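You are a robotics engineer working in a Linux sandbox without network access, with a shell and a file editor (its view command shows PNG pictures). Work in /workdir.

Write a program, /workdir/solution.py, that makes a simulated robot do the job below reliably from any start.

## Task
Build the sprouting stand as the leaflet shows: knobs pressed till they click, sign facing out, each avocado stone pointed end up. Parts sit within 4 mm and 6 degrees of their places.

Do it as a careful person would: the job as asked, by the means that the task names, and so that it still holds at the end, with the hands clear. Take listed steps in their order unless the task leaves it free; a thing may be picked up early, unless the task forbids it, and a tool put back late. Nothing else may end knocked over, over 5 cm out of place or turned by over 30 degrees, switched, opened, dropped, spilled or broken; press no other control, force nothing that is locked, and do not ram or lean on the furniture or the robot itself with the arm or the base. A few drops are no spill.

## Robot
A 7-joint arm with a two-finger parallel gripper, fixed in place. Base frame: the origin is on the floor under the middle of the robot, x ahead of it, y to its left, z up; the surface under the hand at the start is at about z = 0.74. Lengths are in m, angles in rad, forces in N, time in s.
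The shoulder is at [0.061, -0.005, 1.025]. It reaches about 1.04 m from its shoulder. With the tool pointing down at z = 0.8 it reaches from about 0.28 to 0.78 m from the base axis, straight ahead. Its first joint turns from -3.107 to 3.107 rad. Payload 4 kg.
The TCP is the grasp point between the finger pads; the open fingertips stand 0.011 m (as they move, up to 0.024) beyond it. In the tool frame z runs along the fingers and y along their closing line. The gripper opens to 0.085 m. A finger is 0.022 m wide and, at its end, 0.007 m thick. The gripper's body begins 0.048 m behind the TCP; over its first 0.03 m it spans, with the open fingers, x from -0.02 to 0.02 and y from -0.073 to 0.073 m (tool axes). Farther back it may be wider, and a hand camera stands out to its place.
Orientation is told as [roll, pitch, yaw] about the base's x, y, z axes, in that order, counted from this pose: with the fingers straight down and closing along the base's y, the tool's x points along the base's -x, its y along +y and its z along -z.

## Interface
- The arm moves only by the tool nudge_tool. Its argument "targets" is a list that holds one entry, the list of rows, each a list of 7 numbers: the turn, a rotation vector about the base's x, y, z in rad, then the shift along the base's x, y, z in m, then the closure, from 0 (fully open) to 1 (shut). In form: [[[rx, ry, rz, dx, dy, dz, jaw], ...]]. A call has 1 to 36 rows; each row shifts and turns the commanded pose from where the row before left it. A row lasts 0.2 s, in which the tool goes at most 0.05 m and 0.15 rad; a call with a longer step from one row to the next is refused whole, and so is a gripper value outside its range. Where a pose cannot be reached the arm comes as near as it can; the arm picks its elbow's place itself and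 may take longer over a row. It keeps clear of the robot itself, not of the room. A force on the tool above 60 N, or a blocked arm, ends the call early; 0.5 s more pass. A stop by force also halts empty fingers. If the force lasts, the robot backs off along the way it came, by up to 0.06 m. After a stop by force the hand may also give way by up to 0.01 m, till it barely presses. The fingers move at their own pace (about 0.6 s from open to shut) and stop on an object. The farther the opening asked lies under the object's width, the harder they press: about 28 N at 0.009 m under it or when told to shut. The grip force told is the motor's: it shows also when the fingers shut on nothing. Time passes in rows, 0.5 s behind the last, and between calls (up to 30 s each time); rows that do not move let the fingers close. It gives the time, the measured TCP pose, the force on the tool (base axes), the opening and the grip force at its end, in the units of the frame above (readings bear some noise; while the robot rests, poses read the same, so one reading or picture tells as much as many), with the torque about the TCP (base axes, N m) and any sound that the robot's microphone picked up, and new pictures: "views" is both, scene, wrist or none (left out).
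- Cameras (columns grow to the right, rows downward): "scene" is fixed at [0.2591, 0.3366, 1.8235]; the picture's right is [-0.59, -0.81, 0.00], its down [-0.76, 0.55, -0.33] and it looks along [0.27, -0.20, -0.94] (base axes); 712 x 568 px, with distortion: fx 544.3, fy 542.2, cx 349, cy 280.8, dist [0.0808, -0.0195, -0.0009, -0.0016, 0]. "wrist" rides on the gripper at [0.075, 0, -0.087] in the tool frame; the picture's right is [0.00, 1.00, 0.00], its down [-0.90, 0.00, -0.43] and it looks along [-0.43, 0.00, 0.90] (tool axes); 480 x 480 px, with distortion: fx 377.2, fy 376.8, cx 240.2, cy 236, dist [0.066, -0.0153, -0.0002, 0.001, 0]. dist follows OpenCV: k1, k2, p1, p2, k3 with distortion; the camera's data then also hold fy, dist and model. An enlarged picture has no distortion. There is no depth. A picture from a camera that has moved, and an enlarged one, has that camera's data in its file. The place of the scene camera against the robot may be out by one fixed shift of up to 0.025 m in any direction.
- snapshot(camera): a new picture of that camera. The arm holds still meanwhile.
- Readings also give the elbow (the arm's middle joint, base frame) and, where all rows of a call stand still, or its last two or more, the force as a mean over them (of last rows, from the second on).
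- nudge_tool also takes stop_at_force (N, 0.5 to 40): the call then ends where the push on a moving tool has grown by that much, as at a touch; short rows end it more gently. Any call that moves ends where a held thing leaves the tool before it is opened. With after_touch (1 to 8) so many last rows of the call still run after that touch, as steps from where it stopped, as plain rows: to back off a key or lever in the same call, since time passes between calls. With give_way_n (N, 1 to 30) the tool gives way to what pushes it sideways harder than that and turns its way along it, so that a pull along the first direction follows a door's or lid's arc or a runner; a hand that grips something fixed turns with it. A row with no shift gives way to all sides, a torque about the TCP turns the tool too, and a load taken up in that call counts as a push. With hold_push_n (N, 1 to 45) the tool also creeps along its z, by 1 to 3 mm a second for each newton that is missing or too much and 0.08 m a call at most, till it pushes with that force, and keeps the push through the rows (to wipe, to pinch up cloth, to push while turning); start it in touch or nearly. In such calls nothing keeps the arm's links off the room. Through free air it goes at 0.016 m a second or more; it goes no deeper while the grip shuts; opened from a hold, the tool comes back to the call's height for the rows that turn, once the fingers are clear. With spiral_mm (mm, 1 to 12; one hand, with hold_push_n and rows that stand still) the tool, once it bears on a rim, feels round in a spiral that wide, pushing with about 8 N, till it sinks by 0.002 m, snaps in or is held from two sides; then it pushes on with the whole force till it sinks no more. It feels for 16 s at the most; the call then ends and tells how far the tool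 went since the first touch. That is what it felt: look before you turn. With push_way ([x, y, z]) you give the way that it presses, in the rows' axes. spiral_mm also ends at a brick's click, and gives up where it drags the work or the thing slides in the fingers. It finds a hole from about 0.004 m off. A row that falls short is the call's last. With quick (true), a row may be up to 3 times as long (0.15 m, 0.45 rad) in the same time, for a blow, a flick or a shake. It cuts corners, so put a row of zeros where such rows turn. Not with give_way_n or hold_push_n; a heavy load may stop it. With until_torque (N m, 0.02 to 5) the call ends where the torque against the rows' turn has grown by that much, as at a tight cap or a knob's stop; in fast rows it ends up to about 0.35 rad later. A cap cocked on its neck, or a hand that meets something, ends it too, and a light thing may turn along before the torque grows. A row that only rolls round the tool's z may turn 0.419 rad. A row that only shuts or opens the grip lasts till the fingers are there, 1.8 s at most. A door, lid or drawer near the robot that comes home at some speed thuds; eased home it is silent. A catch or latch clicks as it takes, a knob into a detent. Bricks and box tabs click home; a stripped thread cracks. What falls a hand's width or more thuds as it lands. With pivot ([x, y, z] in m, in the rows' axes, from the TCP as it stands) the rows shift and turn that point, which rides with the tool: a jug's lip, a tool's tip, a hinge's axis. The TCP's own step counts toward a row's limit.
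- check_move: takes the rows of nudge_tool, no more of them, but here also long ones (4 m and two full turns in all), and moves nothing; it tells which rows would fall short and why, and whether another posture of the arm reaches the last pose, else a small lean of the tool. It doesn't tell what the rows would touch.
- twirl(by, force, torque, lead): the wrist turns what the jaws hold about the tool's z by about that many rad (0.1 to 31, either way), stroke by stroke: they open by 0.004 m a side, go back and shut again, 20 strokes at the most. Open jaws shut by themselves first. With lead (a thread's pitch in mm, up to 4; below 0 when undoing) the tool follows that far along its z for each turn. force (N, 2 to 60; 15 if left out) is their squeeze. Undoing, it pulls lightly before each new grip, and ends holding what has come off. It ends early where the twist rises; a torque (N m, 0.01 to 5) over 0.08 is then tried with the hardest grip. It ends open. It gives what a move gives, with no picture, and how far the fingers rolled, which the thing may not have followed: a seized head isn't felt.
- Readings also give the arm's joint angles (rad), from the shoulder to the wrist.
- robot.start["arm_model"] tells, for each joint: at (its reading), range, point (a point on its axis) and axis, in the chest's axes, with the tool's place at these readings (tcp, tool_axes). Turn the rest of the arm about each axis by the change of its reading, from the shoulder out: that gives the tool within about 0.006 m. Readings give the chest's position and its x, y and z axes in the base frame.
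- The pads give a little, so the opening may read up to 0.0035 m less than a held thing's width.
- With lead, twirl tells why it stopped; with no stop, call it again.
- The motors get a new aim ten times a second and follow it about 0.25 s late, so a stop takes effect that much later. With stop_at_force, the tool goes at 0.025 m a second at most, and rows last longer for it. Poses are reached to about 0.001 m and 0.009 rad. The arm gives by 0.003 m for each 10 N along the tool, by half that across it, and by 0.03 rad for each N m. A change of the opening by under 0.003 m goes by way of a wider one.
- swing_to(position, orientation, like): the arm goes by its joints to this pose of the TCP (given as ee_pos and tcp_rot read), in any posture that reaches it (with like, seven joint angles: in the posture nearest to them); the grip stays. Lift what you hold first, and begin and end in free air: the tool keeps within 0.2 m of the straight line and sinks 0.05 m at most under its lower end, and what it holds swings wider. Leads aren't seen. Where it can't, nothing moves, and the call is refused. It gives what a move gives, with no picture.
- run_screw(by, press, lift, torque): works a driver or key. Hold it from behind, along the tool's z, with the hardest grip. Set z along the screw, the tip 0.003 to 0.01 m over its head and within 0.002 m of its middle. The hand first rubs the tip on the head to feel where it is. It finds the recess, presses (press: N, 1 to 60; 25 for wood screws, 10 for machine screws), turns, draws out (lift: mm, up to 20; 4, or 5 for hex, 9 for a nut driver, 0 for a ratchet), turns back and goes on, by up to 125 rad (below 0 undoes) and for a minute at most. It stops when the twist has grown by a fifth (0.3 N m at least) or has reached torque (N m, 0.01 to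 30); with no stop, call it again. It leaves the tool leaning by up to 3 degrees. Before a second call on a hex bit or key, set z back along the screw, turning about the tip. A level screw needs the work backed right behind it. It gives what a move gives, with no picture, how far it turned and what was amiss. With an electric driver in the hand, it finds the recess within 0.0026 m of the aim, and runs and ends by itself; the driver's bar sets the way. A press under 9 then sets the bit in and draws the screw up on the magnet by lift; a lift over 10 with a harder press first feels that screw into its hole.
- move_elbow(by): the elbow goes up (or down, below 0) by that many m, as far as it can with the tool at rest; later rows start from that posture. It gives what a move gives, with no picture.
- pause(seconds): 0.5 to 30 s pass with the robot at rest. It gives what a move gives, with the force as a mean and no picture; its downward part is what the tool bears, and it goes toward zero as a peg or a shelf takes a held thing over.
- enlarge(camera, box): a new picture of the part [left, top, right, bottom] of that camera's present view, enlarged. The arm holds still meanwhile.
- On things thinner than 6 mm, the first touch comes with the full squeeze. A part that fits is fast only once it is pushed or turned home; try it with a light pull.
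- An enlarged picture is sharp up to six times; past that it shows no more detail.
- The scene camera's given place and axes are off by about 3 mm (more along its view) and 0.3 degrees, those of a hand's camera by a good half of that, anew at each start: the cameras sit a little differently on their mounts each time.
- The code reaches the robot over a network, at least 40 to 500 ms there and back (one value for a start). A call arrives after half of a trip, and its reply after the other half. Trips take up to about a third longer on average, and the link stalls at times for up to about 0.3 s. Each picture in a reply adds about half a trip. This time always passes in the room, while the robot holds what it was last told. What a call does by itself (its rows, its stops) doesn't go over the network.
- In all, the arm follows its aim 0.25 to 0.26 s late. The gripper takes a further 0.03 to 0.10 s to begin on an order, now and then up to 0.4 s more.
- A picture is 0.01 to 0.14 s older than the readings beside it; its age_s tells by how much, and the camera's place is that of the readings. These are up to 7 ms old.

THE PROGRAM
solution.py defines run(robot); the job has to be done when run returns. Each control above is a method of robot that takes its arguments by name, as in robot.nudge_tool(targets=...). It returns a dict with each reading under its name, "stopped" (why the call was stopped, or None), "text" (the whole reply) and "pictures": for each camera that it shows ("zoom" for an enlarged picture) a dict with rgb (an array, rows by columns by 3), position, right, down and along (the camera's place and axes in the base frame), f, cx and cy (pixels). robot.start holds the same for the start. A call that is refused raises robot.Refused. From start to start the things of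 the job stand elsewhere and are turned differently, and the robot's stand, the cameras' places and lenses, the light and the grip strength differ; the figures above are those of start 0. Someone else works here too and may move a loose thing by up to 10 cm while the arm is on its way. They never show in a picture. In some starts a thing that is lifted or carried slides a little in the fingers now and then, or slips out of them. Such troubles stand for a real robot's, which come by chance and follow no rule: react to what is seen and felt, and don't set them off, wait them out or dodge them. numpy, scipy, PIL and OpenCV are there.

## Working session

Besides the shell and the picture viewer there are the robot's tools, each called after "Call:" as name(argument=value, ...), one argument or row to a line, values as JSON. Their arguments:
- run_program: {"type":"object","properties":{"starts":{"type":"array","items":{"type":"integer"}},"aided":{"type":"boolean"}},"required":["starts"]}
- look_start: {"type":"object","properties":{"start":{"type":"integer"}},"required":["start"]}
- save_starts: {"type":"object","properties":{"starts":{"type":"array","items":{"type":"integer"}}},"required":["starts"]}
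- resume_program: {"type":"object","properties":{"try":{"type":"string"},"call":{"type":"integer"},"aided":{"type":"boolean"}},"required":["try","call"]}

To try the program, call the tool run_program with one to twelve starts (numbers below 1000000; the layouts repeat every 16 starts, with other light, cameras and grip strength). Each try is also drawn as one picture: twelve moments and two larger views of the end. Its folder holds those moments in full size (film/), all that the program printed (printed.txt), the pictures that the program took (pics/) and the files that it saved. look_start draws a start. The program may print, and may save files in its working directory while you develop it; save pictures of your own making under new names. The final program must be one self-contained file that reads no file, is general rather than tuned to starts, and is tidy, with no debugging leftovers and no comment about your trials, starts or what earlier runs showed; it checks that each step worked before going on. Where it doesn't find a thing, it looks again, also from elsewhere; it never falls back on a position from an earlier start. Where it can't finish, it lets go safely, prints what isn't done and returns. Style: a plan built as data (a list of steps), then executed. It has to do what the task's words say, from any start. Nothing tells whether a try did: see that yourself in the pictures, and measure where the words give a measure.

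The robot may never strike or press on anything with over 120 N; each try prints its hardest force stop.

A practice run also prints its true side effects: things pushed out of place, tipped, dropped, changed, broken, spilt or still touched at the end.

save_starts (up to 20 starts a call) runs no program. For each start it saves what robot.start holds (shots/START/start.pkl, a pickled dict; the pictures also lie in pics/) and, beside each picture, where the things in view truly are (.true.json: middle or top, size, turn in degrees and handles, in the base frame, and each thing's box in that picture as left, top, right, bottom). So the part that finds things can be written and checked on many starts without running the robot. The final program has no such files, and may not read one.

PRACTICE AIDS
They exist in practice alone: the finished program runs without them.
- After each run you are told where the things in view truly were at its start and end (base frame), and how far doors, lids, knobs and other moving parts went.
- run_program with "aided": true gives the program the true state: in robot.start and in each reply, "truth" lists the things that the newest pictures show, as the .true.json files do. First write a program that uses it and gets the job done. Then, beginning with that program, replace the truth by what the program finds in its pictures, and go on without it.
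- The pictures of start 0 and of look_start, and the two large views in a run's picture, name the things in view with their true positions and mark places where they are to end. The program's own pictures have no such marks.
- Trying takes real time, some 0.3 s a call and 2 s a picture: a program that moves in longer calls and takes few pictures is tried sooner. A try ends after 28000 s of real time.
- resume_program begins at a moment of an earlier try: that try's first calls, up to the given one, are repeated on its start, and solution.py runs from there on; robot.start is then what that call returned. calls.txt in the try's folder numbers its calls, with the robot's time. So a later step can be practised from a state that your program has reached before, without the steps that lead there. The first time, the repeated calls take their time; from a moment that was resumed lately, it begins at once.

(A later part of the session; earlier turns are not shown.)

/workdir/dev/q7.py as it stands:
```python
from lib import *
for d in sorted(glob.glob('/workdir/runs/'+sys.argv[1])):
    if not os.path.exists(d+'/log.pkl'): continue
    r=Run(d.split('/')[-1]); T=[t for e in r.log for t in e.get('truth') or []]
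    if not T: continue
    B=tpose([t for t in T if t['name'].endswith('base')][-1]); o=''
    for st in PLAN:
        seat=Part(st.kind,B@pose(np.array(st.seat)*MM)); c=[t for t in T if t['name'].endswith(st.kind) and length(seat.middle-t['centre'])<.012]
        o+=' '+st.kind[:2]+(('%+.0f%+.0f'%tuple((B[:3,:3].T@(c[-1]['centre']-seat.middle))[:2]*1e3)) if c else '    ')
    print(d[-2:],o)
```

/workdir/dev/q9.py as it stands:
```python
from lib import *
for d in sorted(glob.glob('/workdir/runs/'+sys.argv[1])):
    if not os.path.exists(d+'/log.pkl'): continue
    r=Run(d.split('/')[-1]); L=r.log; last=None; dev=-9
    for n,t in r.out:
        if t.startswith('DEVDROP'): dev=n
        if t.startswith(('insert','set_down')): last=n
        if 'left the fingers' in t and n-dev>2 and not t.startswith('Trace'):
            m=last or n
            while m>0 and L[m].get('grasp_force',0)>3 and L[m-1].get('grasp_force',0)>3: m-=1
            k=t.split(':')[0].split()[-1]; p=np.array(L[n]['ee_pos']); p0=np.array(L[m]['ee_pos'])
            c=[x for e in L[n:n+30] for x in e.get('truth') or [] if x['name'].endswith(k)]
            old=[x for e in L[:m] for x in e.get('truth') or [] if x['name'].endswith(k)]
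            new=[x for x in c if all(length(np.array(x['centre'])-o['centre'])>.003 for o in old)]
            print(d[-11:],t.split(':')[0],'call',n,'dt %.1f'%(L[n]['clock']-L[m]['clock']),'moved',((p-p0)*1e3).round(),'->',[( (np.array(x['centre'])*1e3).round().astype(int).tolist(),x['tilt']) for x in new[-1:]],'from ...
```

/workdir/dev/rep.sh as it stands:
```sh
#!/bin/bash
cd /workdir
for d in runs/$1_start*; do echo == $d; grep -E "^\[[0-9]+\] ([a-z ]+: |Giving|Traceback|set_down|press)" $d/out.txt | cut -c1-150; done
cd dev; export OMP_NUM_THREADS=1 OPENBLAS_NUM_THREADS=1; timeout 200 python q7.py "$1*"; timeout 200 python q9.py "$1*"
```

Call:
run_program(
  starts=[73,75,77,81,84,85,86,87,88,89,90,91],
  aided=true,
)

```text
start 73: the program ran to its end; ended at 864 s after 378 calls; force stops 0; side effects: none; picture: runs/026_start73/film.png
truly, at the start (base frame, m): slotted oak base middle [0.435, 0.129, 0.755], turned -8.0 degrees; end board middle [0.6, 0.487, 0.79], turned 5.0 degrees; end board middle [0.65, 0.492, 0.79], turned 5.0 degrees; chalk sign middle [0.549, 0.482, 0.774], turned -85.0 degrees; holed deck middle [0.706, 0.176, 0.757], turned -84.0 degrees; clear beaker middle [0.318, -0.081, 0.786], turned 179.0 degrees; sprouting collar middle [0.682, -0.079, 0.75], turned 12.0 degrees; avocado stone middle [0.331, 0.362, 0.763], turned 60.0 degrees; clear beaker middle [0.673, -0.166, 0.786], turned 57.0 degrees; sprouting collar middle [0.477, -0.029, 0.75], turned -115.0 degrees; avocado stone middle [0.541, 0.311, 0.767], turned -121.0 degrees; clear beaker middle [0.377, -0.009, 0.786], turned -168.0 degrees; sprouting collar middle [0.875, -0.115, 0.75], turned 115.0 degrees; avocado stone middle [0.725, 0.451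, 0.763], turned -82.0 degrees; wooden knob middle [0.607, -0.073, 0.75], turned -37.0 degrees; wooden knob middle [0.375, -0.065, 0.75], turned 0.0 degrees
truly, at the end (base frame, m): slotted oak base middle [0.435, 0.129, 0.755], turned -8.0 degrees; end board middle [0.555, 0.119, 0.797], turned 172.0 degrees; chalk sign middle [0.429, 0.088, 0.781], turned -8.0 degrees; holed deck middle [0.435, 0.137, 0.826], turned -8.0 degrees; clear beaker middle [0.506, 0.126, 0.816], turned -130.0 degrees; sprouting collar middle [0.436, 0.135, 0.864], turned 65.0 degrees; avocado stone middle [0.436, 0.135, 0.881], turned 67.0 degrees; clear beaker middle [0.435, 0.136, 0.816], turned -162.0 degrees; sprouting collar middle [0.364, 0.146, 0.864], turned -48.0 degrees; avocado stone middle [0.364, 0.146, 0.881], turned -130.0 degrees; sprouting collar middle [0.507, 0.127, 0.864], turned 47.0 degrees; avocado stone middle [0.507, 0.127, 0.881], turned -177.0 degrees; wooden knob middle [0.317, 0.154, 0.841], turned 119.0 degrees; wooden knob middle [0.555, 0.119, 0.841], turned 157.0 degrees; stone rack middle [0.541, 0.311, 0.746], turned -121.0 degrees; deck rest middle [0.701, 0.144, 0.747], turned -100.0 degrees
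The stand is built. 215 MB

start 75: the program ran to its end; ended at 759 s after 388 calls; force stops 0; side effects: none; picture: runs/026_start75/film.png
truly, at the start (base frame, m): slotted oak base middle [0.429, 0.197, 0.755], turned -16.0 degrees; end board middle [0.47, 0.581, 0.79], turned 23.0 degrees; end board middle [0.516, 0.601, 0.79], turned 23.0 degrees; chalk sign middle [0.422, 0.56, 0.774], turned -67.0 degrees; holed deck middle [0.68, 0.241, 0.758], turned -85.0 degrees; clear beaker middle [0.874, -0.087, 0.786], turned 74.0 degrees; sprouting collar middle [0.481, -0.042, 0.75], turned -98.0 degrees; avocado stone middle [0.341, 0.389, 0.763], turned 57.0 degrees; clear beaker middle [0.635, 0.036, 0.786], turned -81.0 degrees; sprouting collar middle [0.606, -0.101, 0.75], turned -58.0 degrees; avocado stone middle [0.6, 0.421, 0.767], turned -92.0 degrees; clear beaker middle [0.57, 0.04, 0.786], turned 87.0 degrees; sprouting collar middle [0.716, -0.04, 0.75], turned -57.0 degrees; avocado stone middle [0.698, 0.548, 0.763], turned -47.0 degrees; wooden knob middle [0.404, 0.009, 0.75], turned -174.0 degrees; wooden knob middle [0.452, 0.043, 0.75], turned 156.0 degrees
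truly, at the end (base frame, m): slotted oak base middle [0.429, 0.197, 0.755], turned -16.0 degrees; end board middle [0.315, 0.237, 0.797], turned -16.0 degrees; end board middle [0.546, 0.172, 0.797], turned -15.0 degrees; chalk sign middle [0.417, 0.157, 0.781], turned -15.0 degrees; holed deck middle [0.431, 0.205, 0.826], turned 164.0 degrees; clear beaker middle [0.501, 0.187, 0.816], turned 59.0 degrees; sprouting collar middle [0.361, 0.225, 0.864], turned -39.0 degrees; avocado stone middle [0.431, 0.206, 0.881], turned 162.0 degrees; clear beaker middle [0.361, 0.225, 0.816], turned 59.0 degrees; sprouting collar middle [0.5, 0.187, 0.864], turned -164.0 degrees; avocado stone middle [0.361, 0.225, 0.881], turned -2.0 degrees; clear beaker middle [0.431, 0.205, 0.816], turned 161.0 degrees; sprouting collar middle [0.431, 0.206, 0.864], turned -12.0 degrees; avocado stone middle [0.5, 0.187, 0.881], turned 12.0 degrees; wooden knob middle [0.546, 0.172, 0.841], turned -144.0 degrees; wooden knob middle [0.315, 0.237, 0.841], turned -55.0 degrees
The stand is built. 218 MB

start 77: the program ran to its end; ended at 971 s after 459 calls; force stops 0; side effects: none; picture: runs/026_start77/film.png
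truly, at the start (base frame, m): slotted oak base middle [0.48, 0.119, 0.755], turned -33.0 degrees; end board middle [0.56, 0.486, 0.79], turned -22.0 degrees; end board middle [0.606, 0.467, 0.79], turned -22.0 degrees; chalk sign middle [0.512, 0.506, 0.774], turned -112.0 degrees; holed deck middle [0.7, 0.12, 0.758], turned -90.0 degrees; clear beaker middle [0.38, -0.147, 0.786], turned -75.0 degrees; sprouting collar middle [0.552, -0.061, 0.75], turned -84.0 degrees; avocado stone middle [0.434, 0.357, 0.767], turned -85.0 degrees; clear beaker middle [0.636, -0.076, 0.786], turned 68.0 degrees; sprouting collar middle [0.682, -0.205, 0.75], turned 126.0 degrees; avocado stone middle [0.499, 0.362, 0.767], turned -85.0 degrees; clear beaker middle [0.716, -0.107, 0.786], turned -90.0 degrees; sprouting collar middle [0.775, -0.194, 0.75], turned 37.0 degrees; avocado stone middle [0.665, 0.304, 0.763], turned 152.0 degrees; wooden knob middle [0.477, -0.154, 0.75], turned 108.0 degrees; wooden knob middle [0.603, -0.146, 0.75], turned 35.0 degrees
truly, at the end (base frame, m): slotted oak base middle [0.48, 0.119, 0.755], turned -33.0 degrees; end board middle [0.384, 0.191, 0.797], turned 147.0 degrees; end board middle [0.585, 0.061, 0.797], turned -33.0 degrees; chalk sign middle [0.458, 0.085, 0.781], turned -33.0 degrees; holed deck middle [0.485, 0.126, 0.826], turned 147.0 degrees; clear beaker middle [0.424, 0.165, 0.816], turned 72.0 degrees; sprouting collar middle [0.424, 0.165, 0.864], turned -42.0 degrees; avocado stone middle [0.424, 0.164, 0.881], turned -43.0 degrees; clear beaker middle [0.484, 0.125, 0.816], turned -115.0 degrees; sprouting collar middle [0.485, 0.125, 0.864], turned 93.0 degrees; avocado stone middle [0.545, 0.087, 0.881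], turned -133.0 degrees; clear beaker middle [0.544, 0.087, 0.816], turned 12.0 degrees; sprouting collar middle [0.545, 0.087, 0.864], turned -58.0 degrees; avocado stone middle [0.485, 0.125, 0.881], turned -165.0 degrees; wooden knob middle [0.585, 0.061, 0.841], turned -120.0 degrees; wooden knob middle [0.384, 0.191, 0.841], turned -148.0 degrees
The stand is built. 217 MB

start 81: the program ran to its end; ended at 921 s after 418 calls; force stops 0; side effects: none; picture: runs/026_start81/film.png
truly, at the start (base frame, m): slotted oak base middle [0.467, 0.155, 0.755], turned -167.0 degrees; end board middle [0.608, 0.428, 0.79], turned -2.0 degrees; end board middle [0.658, 0.426, 0.79], turned -2.0 degrees; chalk sign middle [0.556, 0.429, 0.774], turned -92.0 degrees; holed deck middle [0.735, 0.127, 0.758], turned -89.0 degrees; clear beaker middle [0.384, -0.034, 0.786], turned 111.0 degrees; sprouting collar middle [0.592, -0.14, 0.75], turned -88.0 degrees; avocado stone middle [0.47, 0.306, 0.763], turned -53.0 degrees; clear beaker middle [0.598, -0.031, 0.786], turned -57.0 degrees; sprouting collar middle [0.741, -0.2, 0.75], turned -167.0 degrees; avocado stone middle [0.629, 0.321, 0.767], turned -86.0 degrees; clear beaker middle [0.702, -0.085, 0.786], turned 14.0 degrees; sprouting collar middle [0.884, -0.178, 0.75], turned -32.0 degrees; avocado stone middle [0.748, 0.392, 0.763], turned -84.0 degrees; wooden knob middle [0.508, -0.017, 0.75], turned 116.0 degrees; wooden knob middle [0.451, 0.013, 0.75], turned -99.0 degrees
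truly, at the end (base frame, m): slotted oak base middle [0.467, 0.155, 0.755], turned -167.0 degrees; end board middle [0.586, 0.175, 0.797], turned 13.0 degrees; end board middle [0.352, 0.12, 0.797], turned -167.0 degrees; chalk sign middle [0.457, 0.196, 0.781], turned -167.0 degrees; holed deck middle [0.469, 0.147, 0.826], turned 13.0 degrees; clear beaker middle [0.398, 0.131, 0.816], turned -131.0 degrees; sprouting collar middle [0.469, 0.146, 0.864], turned 46.0 degrees; avocado stone middle [0.469, 0.146, 0.881], turned 156.0 degrees; clear beaker middle [0.468, 0.146, 0.816], turned 62.0 degrees; sprouting collar middle [0.54, 0.165, 0.864], turned -78.0 degrees; avocado stone middle [0.54, 0.165, 0.881], turned -73.0 degrees; clear beaker middle [0.539, 0.164, 0.816], turned 132.0 degrees; sprouting collar middle [0.399, 0.131, 0.864], turned -64.0 degrees; avocado stone middle [0.398, 0.131, 0.881], turned -146.0 degrees; wooden knob middle [0.586, 0.175, 0.841], turned 144.0 degrees; wooden knob middle [0.351, 0.12, 0.841], turned 5.0 degrees
The stand is built. 222 MB

start 84: the program ran to its end; ended at 914 s after 413 calls; force stops 0; side effects: none; picture: runs/026_start84/film.png
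truly, at the start (base frame, m): slotted oak base middle [0.415, 0.165, 0.755], turned -60.0 degrees; end board middle [0.558, 0.523, 0.79], turned 14.0 degrees; end board middle [0.607, 0.535, 0.79], turned 14.0 degrees; chalk sign middle [0.508, 0.51, 0.774], turned -76.0 degrees; holed deck middle [0.685, 0.175, 0.758], turned -90.0 degrees; clear beaker middle [0.533, -0.096, 0.786], turned 142.0 degrees; sprouting collar middle [0.9, -0.074, 0.75], turned 103.0 degrees; avocado stone middle [0.467, 0.38, 0.767], turned -93.0 degrees; clear beaker middle [0.619, -0.016, 0.786], turned -55.0 degrees; sprouting collar middle [0.715, -0.044, 0.75], turned 94.0 degrees; avocado stone middle [0.533, 0.376, 0.767], turned -93.0 degrees; clear beaker middle [0.74, -0.214, 0.786], turned 87.0 degrees; sprouting collar middle [0.578, 0.117, 0.75], turned 93.0 degrees; avocado stone middle [0.669, 0.387, 0.763], turned 46.0 degrees; wooden knob middle [0.319, -0.068, 0.75], turned -135.0 degrees; wooden knob middle [0.535, -0.017, 0.75], turned 5.0 degrees
truly, at the end (base frame, m): slotted oak base middle [0.415, 0.165, 0.755], turned -60.0 degrees; end board middle [0.362, 0.273, 0.797], turned 120.0 degrees; end board middle [0.482, 0.064, 0.797], turned -60.0 degrees; chalk sign middle [0.379, 0.145, 0.781], turned -60.0 degrees; holed deck middle [0.421, 0.168, 0.826], turned 120.0 degrees; clear beaker middle [0.422, 0.167, 0.816], turned -68.0 degrees; sprouting collar middle [0.457, 0.106, 0.864], turned 44.0 degrees; avocado stone middle [0.422, 0.167, 0.881], turned -109.0 degrees; clear beaker middle [0.386, 0.23, 0.816], turned 125.0 degrees; sprouting collar middle [0.422, 0.167, 0.864], turned -26.0 degrees; avocado stone middle [0.386, 0.229, 0.881],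 turned -169.0 degrees; clear beaker middle [0.456, 0.106, 0.816], turned 57.0 degrees; sprouting collar middle [0.386, 0.229, 0.864], turned -56.0 degrees; avocado stone middle [0.457, 0.106, 0.881], turned 46.0 degrees; wooden knob middle [0.362, 0.273, 0.841], turned 80.0 degrees; stone rack middle [0.533, 0.377, 0.746], turned -93.0 degrees
The stand is built. 225 MB

start 85: the program ran to its end; ended at 752 s after 416 calls; force stops 0; side effects: none; picture: runs/026_start85/film.png
truly, at the start (base frame, m): slotted oak base middle [0.47, 0.233, 0.755], turned -165.0 degrees; end board middle [0.566, 0.536, 0.79], turned -21.0 degrees; end board middle [0.613, 0.518, 0.79], turned -21.0 degrees; chalk sign middle [0.518, 0.555, 0.774], turned -111.0 degrees; holed deck middle [0.695, 0.192, 0.758], turned -92.0 degrees; clear beaker middle [0.548, 0.008, 0.786], turned 66.0 degrees; sprouting collar middle [0.536, -0.081, 0.75], turned -12.0 degrees; avocado stone middle [0.482, 0.411, 0.767], turned -89.0 degrees; clear beaker middle [0.379, 0.062, 0.786], turned -3.0 degrees; sprouting collar middle [0.645, -0.03, 0.75], turned -24.0 degrees; avocado stone middle [0.548, 0.412, 0.767], turned -89.0 degrees; clear beaker middle [0.495, 0.077, 0.786], turned 95.0 degrees; sprouting collar middle [0.724, -0.149, 0.75], turned 114.0 degrees; avocado stone middle [0.708, 0.45, 0.763], turned -171.0 degrees; wooden knob middle [0.46, 0.005, 0.75], turned 89.0 degrees; wooden knob middle [0.381, -0.113, 0.75], turned -178.0 degrees
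truly, at the end (base frame, m): slotted oak base middle [0.47, 0.233, 0.755], turned -165.0 degrees; end board middle [0.587, 0.256, 0.797], turned -165.0 degrees; end board middle [0.355, 0.195, 0.797], turned 15.0 degrees; chalk sign middle [0.458, 0.273, 0.781], turned -165.0 degrees; holed deck middle [0.471, 0.225, 0.826], turned 15.0 degrees; clear beaker middle [0.471, 0.226, 0.816], turned 170.0 degrees; sprouting collar middle [0.402, 0.207, 0.864], turned 122.0 degrees; avocado stone middle [0.472, 0.226, 0.881], turned -90.0 degrees; clear beaker middle [0.401, 0.207, 0.816], turned 101.0 degrees; sprouting collar middle [0.541, 0.242, 0.864], turned 111.0 degrees; avocado stone middle [0.541, 0.242, 0.881], turned -104.0 degrees; clear beaker middle [0.54, 0.243, 0.816], turned -160.0 degrees; sprouting collar middle [0.472, 0.226, 0.864], turned -112.0 degrees; avocado stone middle [0.402, 0.207, 0.881], turned 144.0 degrees; wooden knob middle [0.587, 0.256, 0.841], turned 74.0 degrees; wooden knob middle [0.355, 0.195, 0.841], turned -164.0 degrees
The stand is built. 221 MB

start 86: the program ran to its end; ended at 819 s after 420 calls; force stops 0; side effects: none; picture: runs/026_start86/film.png
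truly, at the start (base frame, m): slotted oak base middle [0.392, 0.225, 0.755], turned -171.0 degrees; end board middle [0.445, 0.52, 0.79], turned 25.0 degrees; end board middle [0.49, 0.541, 0.79], turned 25.0 degrees; chalk sign middle [0.398, 0.498, 0.774], turned -65.0 degrees; holed deck middle [0.685, 0.156, 0.758], turned -87.0 degrees; clear beaker middle [0.761, -0.199, 0.786], turned -164.0 degrees; sprouting collar middle [0.516, -0.097, 0.75], turned -163.0 degrees; avocado stone middle [0.489, 0.393, 0.767], turned -88.0 degrees; clear beaker middle [0.68, -0.172, 0.786], turned -171.0 degrees; sprouting collar middle [0.388, 0.096, 0.75], turned -104.0 degrees; avocado stone middle [0.555, 0.395, 0.767], turned -88.0 degrees; clear beaker middle [0.67, -0.07, 0.786], turned -101.0 degrees; sprouting collar middle [0.748, -0.109, 0.75], turned 0.0 degrees; avocado stone middle [0.706, 0.392, 0.763], turned -13.0 degrees; wooden knob middle [0.605, -0.002, 0.75], turned 179.0 degrees; wooden knob middle [0.569, 0.254, 0.75], turned -7.0 degrees
truly, at the end (base frame, m): slotted oak base middle [0.392, 0.225, 0.755], turned -171.0 degrees; end board middle [0.512, 0.234, 0.797], turned 9.0 degrees; end board middle [0.274, 0.198, 0.797], turned 9.0 degrees; chalk sign middle [0.385, 0.264, 0.781], turned -171.0 degrees; holed deck middle [0.393, 0.216, 0.826], turned 9.0 degrees; clear beaker middle [0.322, 0.205, 0.816], turned 70.0 degrees; sprouting collar middle [0.392, 0.214, 0.864], turned -35.0 degrees; avocado stone middle [0.392, 0.214, 0.881], turned -49.0 degrees; clear beaker middle [0.392, 0.215, 0.816], turned -57.0 degrees; sprouting collar middle [0.465, 0.226, 0.864], turned 25.0 degrees; avocado stone middle [0.466, 0.226, 0.881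], turned -49.0 degrees; clear beaker middle [0.465, 0.226, 0.816], turned 13.0 degrees; sprouting collar middle [0.323, 0.205, 0.864], turned 114.0 degrees; avocado stone middle [0.323, 0.205, 0.881], turned -78.0 degrees; wooden knob middle [0.512, 0.234, 0.841], turned -83.0 degrees; wooden knob middle [0.274, 0.198, 0.841], turned 2.0 degrees
The stand is built. 224 MB

start 87: the program ran to its end; ended at 1993 s after 935 calls; force stops 0; side effects: none; picture: runs/026_start87/film.png
truly, at the start (base frame, m): slotted oak base middle [0.522, 0.295, 0.755], turned -91.0 degrees; end board middle [0.461, 0.606, 0.79], turned -2.0 degrees; end board middle [0.511, 0.605, 0.79], turned -2.0 degrees; chalk sign middle [0.409, 0.608, 0.774], turned -92.0 degrees; holed deck middle [0.709, 0.355, 0.757], turned -92.0 degrees; clear beaker middle [0.366, 0.349, 0.786], turned 163.0 degrees; sprouting collar middle [0.591, -0.033, 0.75], turned -89.0 degrees; avocado stone middle [0.418, 0.479, 0.767], turned -88.0 degrees; clear beaker middle [0.706, 0.05, 0.786], turned -98.0 degrees; sprouting collar middle [0.58, 0.076, 0.75], turned -40.0 degrees; avocado stone middle [0.484, 0.482, 0.767], turned -88.0 degrees; clear beaker middle [0.843, -0.02, 0.786], turned 35.0 degrees; sprouting collar middle [0.462, 0.069, 0.75], turned 4.0 degrees; avocado stone middle [0.656, 0.623, 0.763], turned -50.0 degrees; wooden knob middle [0.42, 0.149, 0.75], turned -6.0 degrees; wooden knob middle [0.376, 0.087, 0.75], turned -93.0 degrees
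truly, at the end (base frame, m): slotted oak base middle [0.522, 0.295, 0.755], turned -91.0 degrees; end board middle [0.532, 0.413, 0.797], turned 89.0 degrees; end board middle [0.528, 0.174, 0.797], turned -91.0 degrees; chalk sign middle [0.481, 0.296, 0.781], turned -91.0 degrees; holed deck middle [0.529, 0.293, 0.826], turned 89.0 degrees; clear beaker middle [0.531, 0.366, 0.816], turned -78.0 degrees; sprouting collar middle [0.589, -0.032, 0.75], turned -88.0 degrees; avocado stone middle [0.418, 0.479, 0.767], turned -88.0 degrees; clear beaker middle [0.53, 0.294, 0.816], turned 67.0 degrees; sprouting collar middle [0.58, 0.079, 0.75], turned -44.0 degrees; avocado stone middle [0.484, 0.482, 0.767], turned -88.0 degrees; clear beaker middle [0.527, 0.22, 0.816], turned 108.0 degrees; sprouting collar middle [0.462, 0.069, 0.75], turned 4.0 degrees; avocado stone middle [0.656, 0.623, 0.763], turned -50.0 degrees; wooden knob middle [0.532, 0.412, 0.841], turned 129.0 degrees; wooden knob middle [0.527, 0.173, 0.841], turned 146.0 degrees
Not done: middle collar, left collar, right collar, middle stone, left stone, right stone 225 MB

start 88: the program ran to its end; ended at 1071 s after 483 calls; force stops 0; side effects: none; picture: runs/026_start88/film.png
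truly, at the start (base frame, m): slotted oak base middle [0.56, 0.287, 0.755], turned -91.0 degrees; end board middle [0.472, 0.62, 0.79], turned 13.0 degrees; end board middle [0.521, 0.631, 0.79], turned 13.0 degrees; chalk sign middle [0.421, 0.608, 0.774], turned -77.0 degrees; holed deck middle [0.714, 0.239, 0.752], turned -98.0 degrees; clear beaker middle [0.533, 0.053, 0.786], turned -179.0 degrees; sprouting collar middle [0.461, 0.0, 0.75], turned 108.0 degrees; avocado stone middle [0.484, 0.486, 0.767], turned -94.0 degrees; clear beaker middle [0.632, 0.024, 0.786], turned 115.0 degrees; sprouting collar middle [0.658, -0.062, 0.75], turned 28.0 degrees; avocado stone middle [0.55, 0.481, 0.767], turned -94.0 degrees; clear beaker middle [0.459, 0.109, 0.786], turned 0.0 degrees; sprouting collar middle [0.76, -0.079, 0.75], turned 32.0 degrees; avocado stone middle [0.632, 0.59, 0.763], turned -49.0 degrees; wooden knob middle [0.447, 0.281, 0.75], turned -70.0 degrees; wooden knob middle [0.47, 0.164, 0.75], turned -163.0 degrees
truly, at the end (base frame, m): slotted oak base middle [0.56, 0.287, 0.755], turned -91.0 degrees; end board middle [0.57, 0.407, 0.797], turned 89.0 degrees; end board middle [0.566, 0.167, 0.797], turned 89.0 degrees; chalk sign middle [0.519, 0.287, 0.781], turned -91.0 degrees; holed deck middle [0.568, 0.287, 0.826], turned 89.0 degrees; clear beaker middle [0.567, 0.215, 0.816], turned 60.0 degrees; sprouting collar middle [0.567, 0.216, 0.864], turned 136.0 degrees; avocado stone middle [0.567, 0.289, 0.881], turned -110.0 degrees; clear beaker middle [0.567, 0.288, 0.816], turned -171.0 degrees; sprouting collar middle [0.567, 0.288, 0.864], turned 86.0 degrees; avocado stone middle [0.571, 0.36, 0.881], turned 25.0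 degrees; clear beaker middle [0.571, 0.359, 0.816], turned -136.0 degrees; sprouting collar middle [0.571, 0.36, 0.864], turned 135.0 degrees; avocado stone middle [0.567, 0.216, 0.881], turned -94.0 degrees; wooden knob middle [0.57, 0.407, 0.841], turned 138.0 degrees; wooden knob middle [0.566, 0.167, 0.841], turned 121.0 degrees
The stand is built. 214 MB

start 89: the program ran to its end; ended at 797 s after 424 calls; force stops 0; side effects: none; picture: runs/026_start89/film.png
truly, at the start (base frame, m): slotted oak base middle [0.435, 0.129, 0.755], turned -8.0 degrees; end board middle [0.6, 0.487, 0.79], turned 5.0 degrees; end board middle [0.65, 0.492, 0.79], turned 5.0 degrees; chalk sign middle [0.549, 0.482, 0.774], turned -85.0 degrees; holed deck middle [0.706, 0.176, 0.757], turned -84.0 degrees; clear beaker middle [0.318, -0.081, 0.786], turned 179.0 degrees; sprouting collar middle [0.682, -0.079, 0.75], turned 12.0 degrees; avocado stone middle [0.331, 0.362, 0.763], turned 60.0 degrees; clear beaker middle [0.673, -0.166, 0.786], turned 57.0 degrees; sprouting collar middle [0.477, -0.029, 0.75], turned -115.0 degrees; avocado stone middle [0.541, 0.311, 0.767], turned -121.0 degrees; clear beaker middle [0.377, -0.009, 0.786], turned -168.0 degrees; sprouting collar middle [0.875, -0.115, 0.75], turned 115.0 degrees; avocado stone middle [0.725, 0.451, 0.763], turned -82.0 degrees; wooden knob middle [0.607, -0.073, 0.75], turned -37.0 degrees; wooden knob middle [0.375, -0.065, 0.75], turned 0.0 degrees
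truly, at the end (base frame, m): slotted oak base middle [0.435, 0.129, 0.755], turned -8.0 degrees; end board middle [0.317, 0.154, 0.797], turned 171.0 degrees; end board middle [0.554, 0.119, 0.797], turned 172.0 degrees; chalk sign middle [0.428, 0.088, 0.781], turned -8.0 degrees; holed deck middle [0.436, 0.136, 0.826], turned -8.0 degrees; clear beaker middle [0.507, 0.125, 0.816], turned -130.0 degrees; sprouting collar middle [0.436, 0.135, 0.864], turned 64.0 degrees; avocado stone middle [0.436, 0.135, 0.881], turned 113.0 degrees; clear beaker middle [0.435, 0.135, 0.816], turned -117.0 degrees; sprouting collar middle [0.364, 0.148, 0.864], turned -48.0 degrees; avocado stone middle [0.364, 0.148, 0.881], turned -40.0 degrees; clear beaker middle [0.364, 0.147, 0.816], turned -26.0 degrees; sprouting collar middle [0.507, 0.126, 0.864], turned 47.0 degrees; avocado stone middle [0.507, 0.126, 0.881], turned -44.0 degrees; wooden knob middle [0.317, 0.154, 0.841], turned 149.0 degrees; wooden knob middle [0.554, 0.119, 0.841], turned -173.0 degrees
The stand is built. 219 MB

start 90: the program ran to its end; ended at 796 s after 389 calls; force stops 0; side effects: none; picture: runs/026_start90/film.png
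truly, at the start (base frame, m): slotted oak base middle [0.541, 0.239, 0.755], turned -90.0 degrees; end board middle [0.469, 0.579, 0.79], turned -3.0 degrees; end board middle [0.519, 0.576, 0.79], turned -3.0 degrees; chalk sign middle [0.417, 0.582, 0.774], turned -93.0 degrees; holed deck middle [0.674, 0.236, 0.758], turned 90.0 degrees; clear beaker middle [0.723, 0.037, 0.786], turned 55.0 degrees; sprouting collar middle [0.835, -0.052, 0.75], turned 112.0 degrees; avocado stone middle [0.388, 0.42, 0.763], turned 159.0 degrees; clear beaker middle [0.591, -0.096, 0.786], turned -32.0 degrees; sprouting collar middle [0.404, 0.171, 0.75], turned -71.0 degrees; avocado stone middle [0.57, 0.43, 0.767], turned -90.0 degrees; clear beaker middle [0.569, 0.0, 0.786], turned -31.0 degrees; sprouting collar middle [0.701, -0.075, 0.75], turned 72.0 degrees; avocado stone middle [0.723, 0.491, 0.763], turned 160.0 degrees; wooden knob middle [0.445, 0.311, 0.75], turned 87.0 degrees; wooden knob middle [0.398, -0.013, 0.75], turned -127.0 degrees
truly, at the end (base frame, m): slotted oak base middle [0.542, 0.239, 0.755], turned -90.0 degrees; end board middle [0.549, 0.359, 0.797], turned 91.0 degrees; end board middle [0.55, 0.119, 0.797], turned 90.0 degrees; chalk sign middle [0.501, 0.239, 0.781], turned -90.0 degrees; holed deck middle [0.55, 0.24, 0.826], turned -90.0 degrees; clear beaker middle [0.55, 0.167, 0.816], turned 70.0 degrees; sprouting collar middle [0.551, 0.168, 0.864], turned -22.0 degrees; avocado stone middle [0.55, 0.241, 0.881], turned -81.0 degrees; clear beaker middle [0.549, 0.24, 0.816], turned -17.0 degrees; sprouting collar middle [0.55, 0.312, 0.864], turned -12.0 degrees; avocado stone middle [0.55, 0.312, 0.881], turned -15.0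 degrees; clear beaker middle [0.549, 0.312, 0.816], turned 134.0 degrees; sprouting collar middle [0.549, 0.241, 0.864], turned -77.0 degrees; avocado stone middle [0.55, 0.168, 0.881], turned -141.0 degrees; wooden knob middle [0.549, 0.359, 0.841], turned -153.0 degrees; wooden knob middle [0.55, 0.119, 0.841], turned 129.0 degrees
The stand is built. 222 MB

start 91: the program ran to its end; ended at 804 s after 375 calls; force stops 0; side effects: none; picture: runs/026_start91/film.png
truly, at the start (base frame, m): slotted oak base middle [0.429, 0.196, 0.755], turned -16.0 degrees; end board middle [0.47, 0.581, 0.79], turned 23.0 degrees; end board middle [0.516, 0.6, 0.79], turned 23.0 degrees; chalk sign middle [0.423, 0.56, 0.774], turned -67.0 degrees; holed deck middle [0.68, 0.24, 0.758], turned -85.0 degrees; clear beaker middle [0.874, -0.087, 0.786], turned 74.0 degrees; sprouting collar middle [0.481, -0.042, 0.75], turned -98.0 degrees; avocado stone middle [0.341, 0.389, 0.763], turned 57.0 degrees; clear beaker middle [0.635, 0.036, 0.786], turned -81.0 degrees; sprouting collar middle [0.606, -0.102, 0.75], turned -58.0 degrees; avocado stone middle [0.601, 0.421, 0.767], turned -92.0 degrees; clear beaker middle [0.57, 0.04, 0.786], turned 87.0 degrees; sprouting collar middle [0.716, -0.04, 0.75], turned -57.0 degrees; avocado stone middle [0.698, 0.548, 0.763], turned -47.0 degrees; wooden knob middle [0.404, 0.009, 0.75], turned -174.0 degrees; wooden knob middle [0.452, 0.043, 0.75], turned 156.0 degrees
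truly, at the end (base frame, m): slotted oak base middle [0.429, 0.196, 0.755], turned -16.0 degrees; end board middle [0.315, 0.237, 0.797], turned -16.0 degrees; end board middle [0.546, 0.172, 0.797], turned -16.0 degrees; chalk sign middle [0.418, 0.157, 0.781], turned -16.0 degrees; holed deck middle [0.431, 0.205, 0.826], turned 164.0 degrees; clear beaker middle [0.499, 0.185, 0.816], turned 73.0 degrees; sprouting collar middle [0.361, 0.225, 0.864], turned 36.0 degrees; avocado stone middle [0.431, 0.205, 0.881], turned 71.0 degrees; clear beaker middle [0.361, 0.225, 0.816], turned 14.0 degrees; sprouting collar middle [0.5, 0.184, 0.864], turned -179.0 degrees; avocado stone middle [0.361, 0.225, 0.881], turned -153.0 degrees; clear beaker middle [0.431, 0.205, 0.816], turned 116.0 degrees; sprouting collar middle [0.431, 0.205, 0.864], turned 59.0 degrees; avocado stone middle [0.5, 0.184, 0.881], turned 12.0 degrees; wooden knob middle [0.547, 0.172, 0.841], turned 177.0 degrees; wooden knob middle [0.315, 0.237, 0.841], turned -115.0 degrees
The stand is built. 220 MB
```

```bash
cd /workdir; dev/rep.sh 026
```

```text
== runs/026_start73
== runs/026_start75
== runs/026_start77
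[306] right collar: the fingers did not get hold of the collar
== runs/026_start81
== runs/026_start84
== runs/026_start85
== runs/026_start86
== runs/026_start87
[89] right end board: the part left the fingers
[137] set_down [327.5 426.  744.7]
[357] middle collar: it does not go in
[357] set_down [579.9  76.1 739.8]
[429] middle collar: it does not go in
[429] set_down [591.  -33.7 739.8]
[502] middle collar: it does not go in
[502] set_down [580.4  76.7 739.8]
[574] middle collar: it does not go in
[574] set_down [581.1  77.3 739.8]
[645] middle collar: it does not go in
[645] set_down [590.5 -33.1 739.8]
[713] middle collar: it does not go in
[713] set_down [580.6  77.  739.8]
[782] middle collar: it does not go in
[782] set_down [579.8  77.6 739.8]
[855] middle collar: it does not go in
[855] set_down [580.3  78.1 739.8]
[924] middle collar: it does not go in
[924] Giving up: too many attempts
[924] set_down [589.8 -33.2 739.8]
== runs/026_start88
[154] deck: the fingers did not get hold of the deck
== runs/026_start89
== runs/026_start90
== runs/026_start91
73  bo-0+0 bo+0-1 si-0-0 de-1-0 kn-0+0 kn+0-1 be-1-1 be-1-1 be-1-1 co+0-2 co-1-1 co-0+0 st+0-2 st-1-1 st-0+0
75  bo-1-1 bo-1+0 si-1-0 de-0+0 kn-1-1 kn-1+0 be-0+0 be-1+0 be-0+2 co-1+1 co-1+0 co-1+2 st-1+1 st-1+0 st-1+2
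77  bo+0+0 bo-0+1 si+0+1 de+0+1 kn+0+0 kn-0+1 be+0-1 be-0+0 be-1+0 co+1-0 co-0+0 co-0+1 st+1-0 st+1-1 st-0+1
81  bo-0-1 bo-0+0 si+1-1 de-0+0 kn-0-1 kn+1+0 be+1+1 be-0-1 be+1-0 co+0+1 co-1-1 co-0+0 st+0+1 st-1-1 st+1-0
84  bo-0+0 bo+1-0 si-1+0 de+0-1 kn-0+0 kn+1-0 be+2-1 be+1-1 be-0-2 co+2-1 co+2-1 co+0-1 st+2-1 st+2-1 st+0-1
85  bo+1+0 bo+1-1 si+1-0 de+1-0 kn+1+0 kn+1-1 be+1-1 be+2+0 be+1-1 co-0-1 co+1+2 co+0-0 st-0-1 st+1+2 st+0-0
86  bo+0+2 bo+1+0 si+1+2 de+0+1 kn+0+2 kn+1+0 be+2+2 be-0+2 be+0+1 co+2+3 co-0+2 co-1+1 st+2+3 st-1+3 st-1+1
87  bo+2-0 bo+1+0 si-0+0 de+2-1 kn+3-0 kn+2-1 be+1+0 be+1-0 be+3-2 co     co     co     st     st     st    
88  bo-0-0 bo-0+0 si+1+0 de-0-0 kn-0-0 kn-0+0 be-1-1 be-0+2 be-0+0 co-1-1 co-1+2 co-1+0 st-2-1 st-1+2 st-1+0
89  bo-0+0 bo-1-1 si-1-0 de+0-1 kn-0+0 kn-1-1 be-1-2 be-1-0 be-0-2 co+0-2 co-1+1 co-0-1 st+0-2 st-1+1 st-0-1
90  bo-0-1 bo+0+0 si+0+0 de-1+0 kn-0-1 kn+0+0 be-1-1 be-1-1 be-0+0 co-2-1 co-1+0 co-1+1 st-2+0 st-1+0 st-1+0
91  bo-1-0 bo-1+1 si+0+1 de-1+1 kn-1-0 kn+0+1 be-1+1 be-1+1 be-2+1 co-1+1 co-1+1 co-0+0 st-1+1 st-1+1 st-0+0
026_start87 right end board call 89 dt 6.0 moved [  89. -306.   45.] -> [([652, 467, 745], 90)] from [510. 605. 809.]
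```

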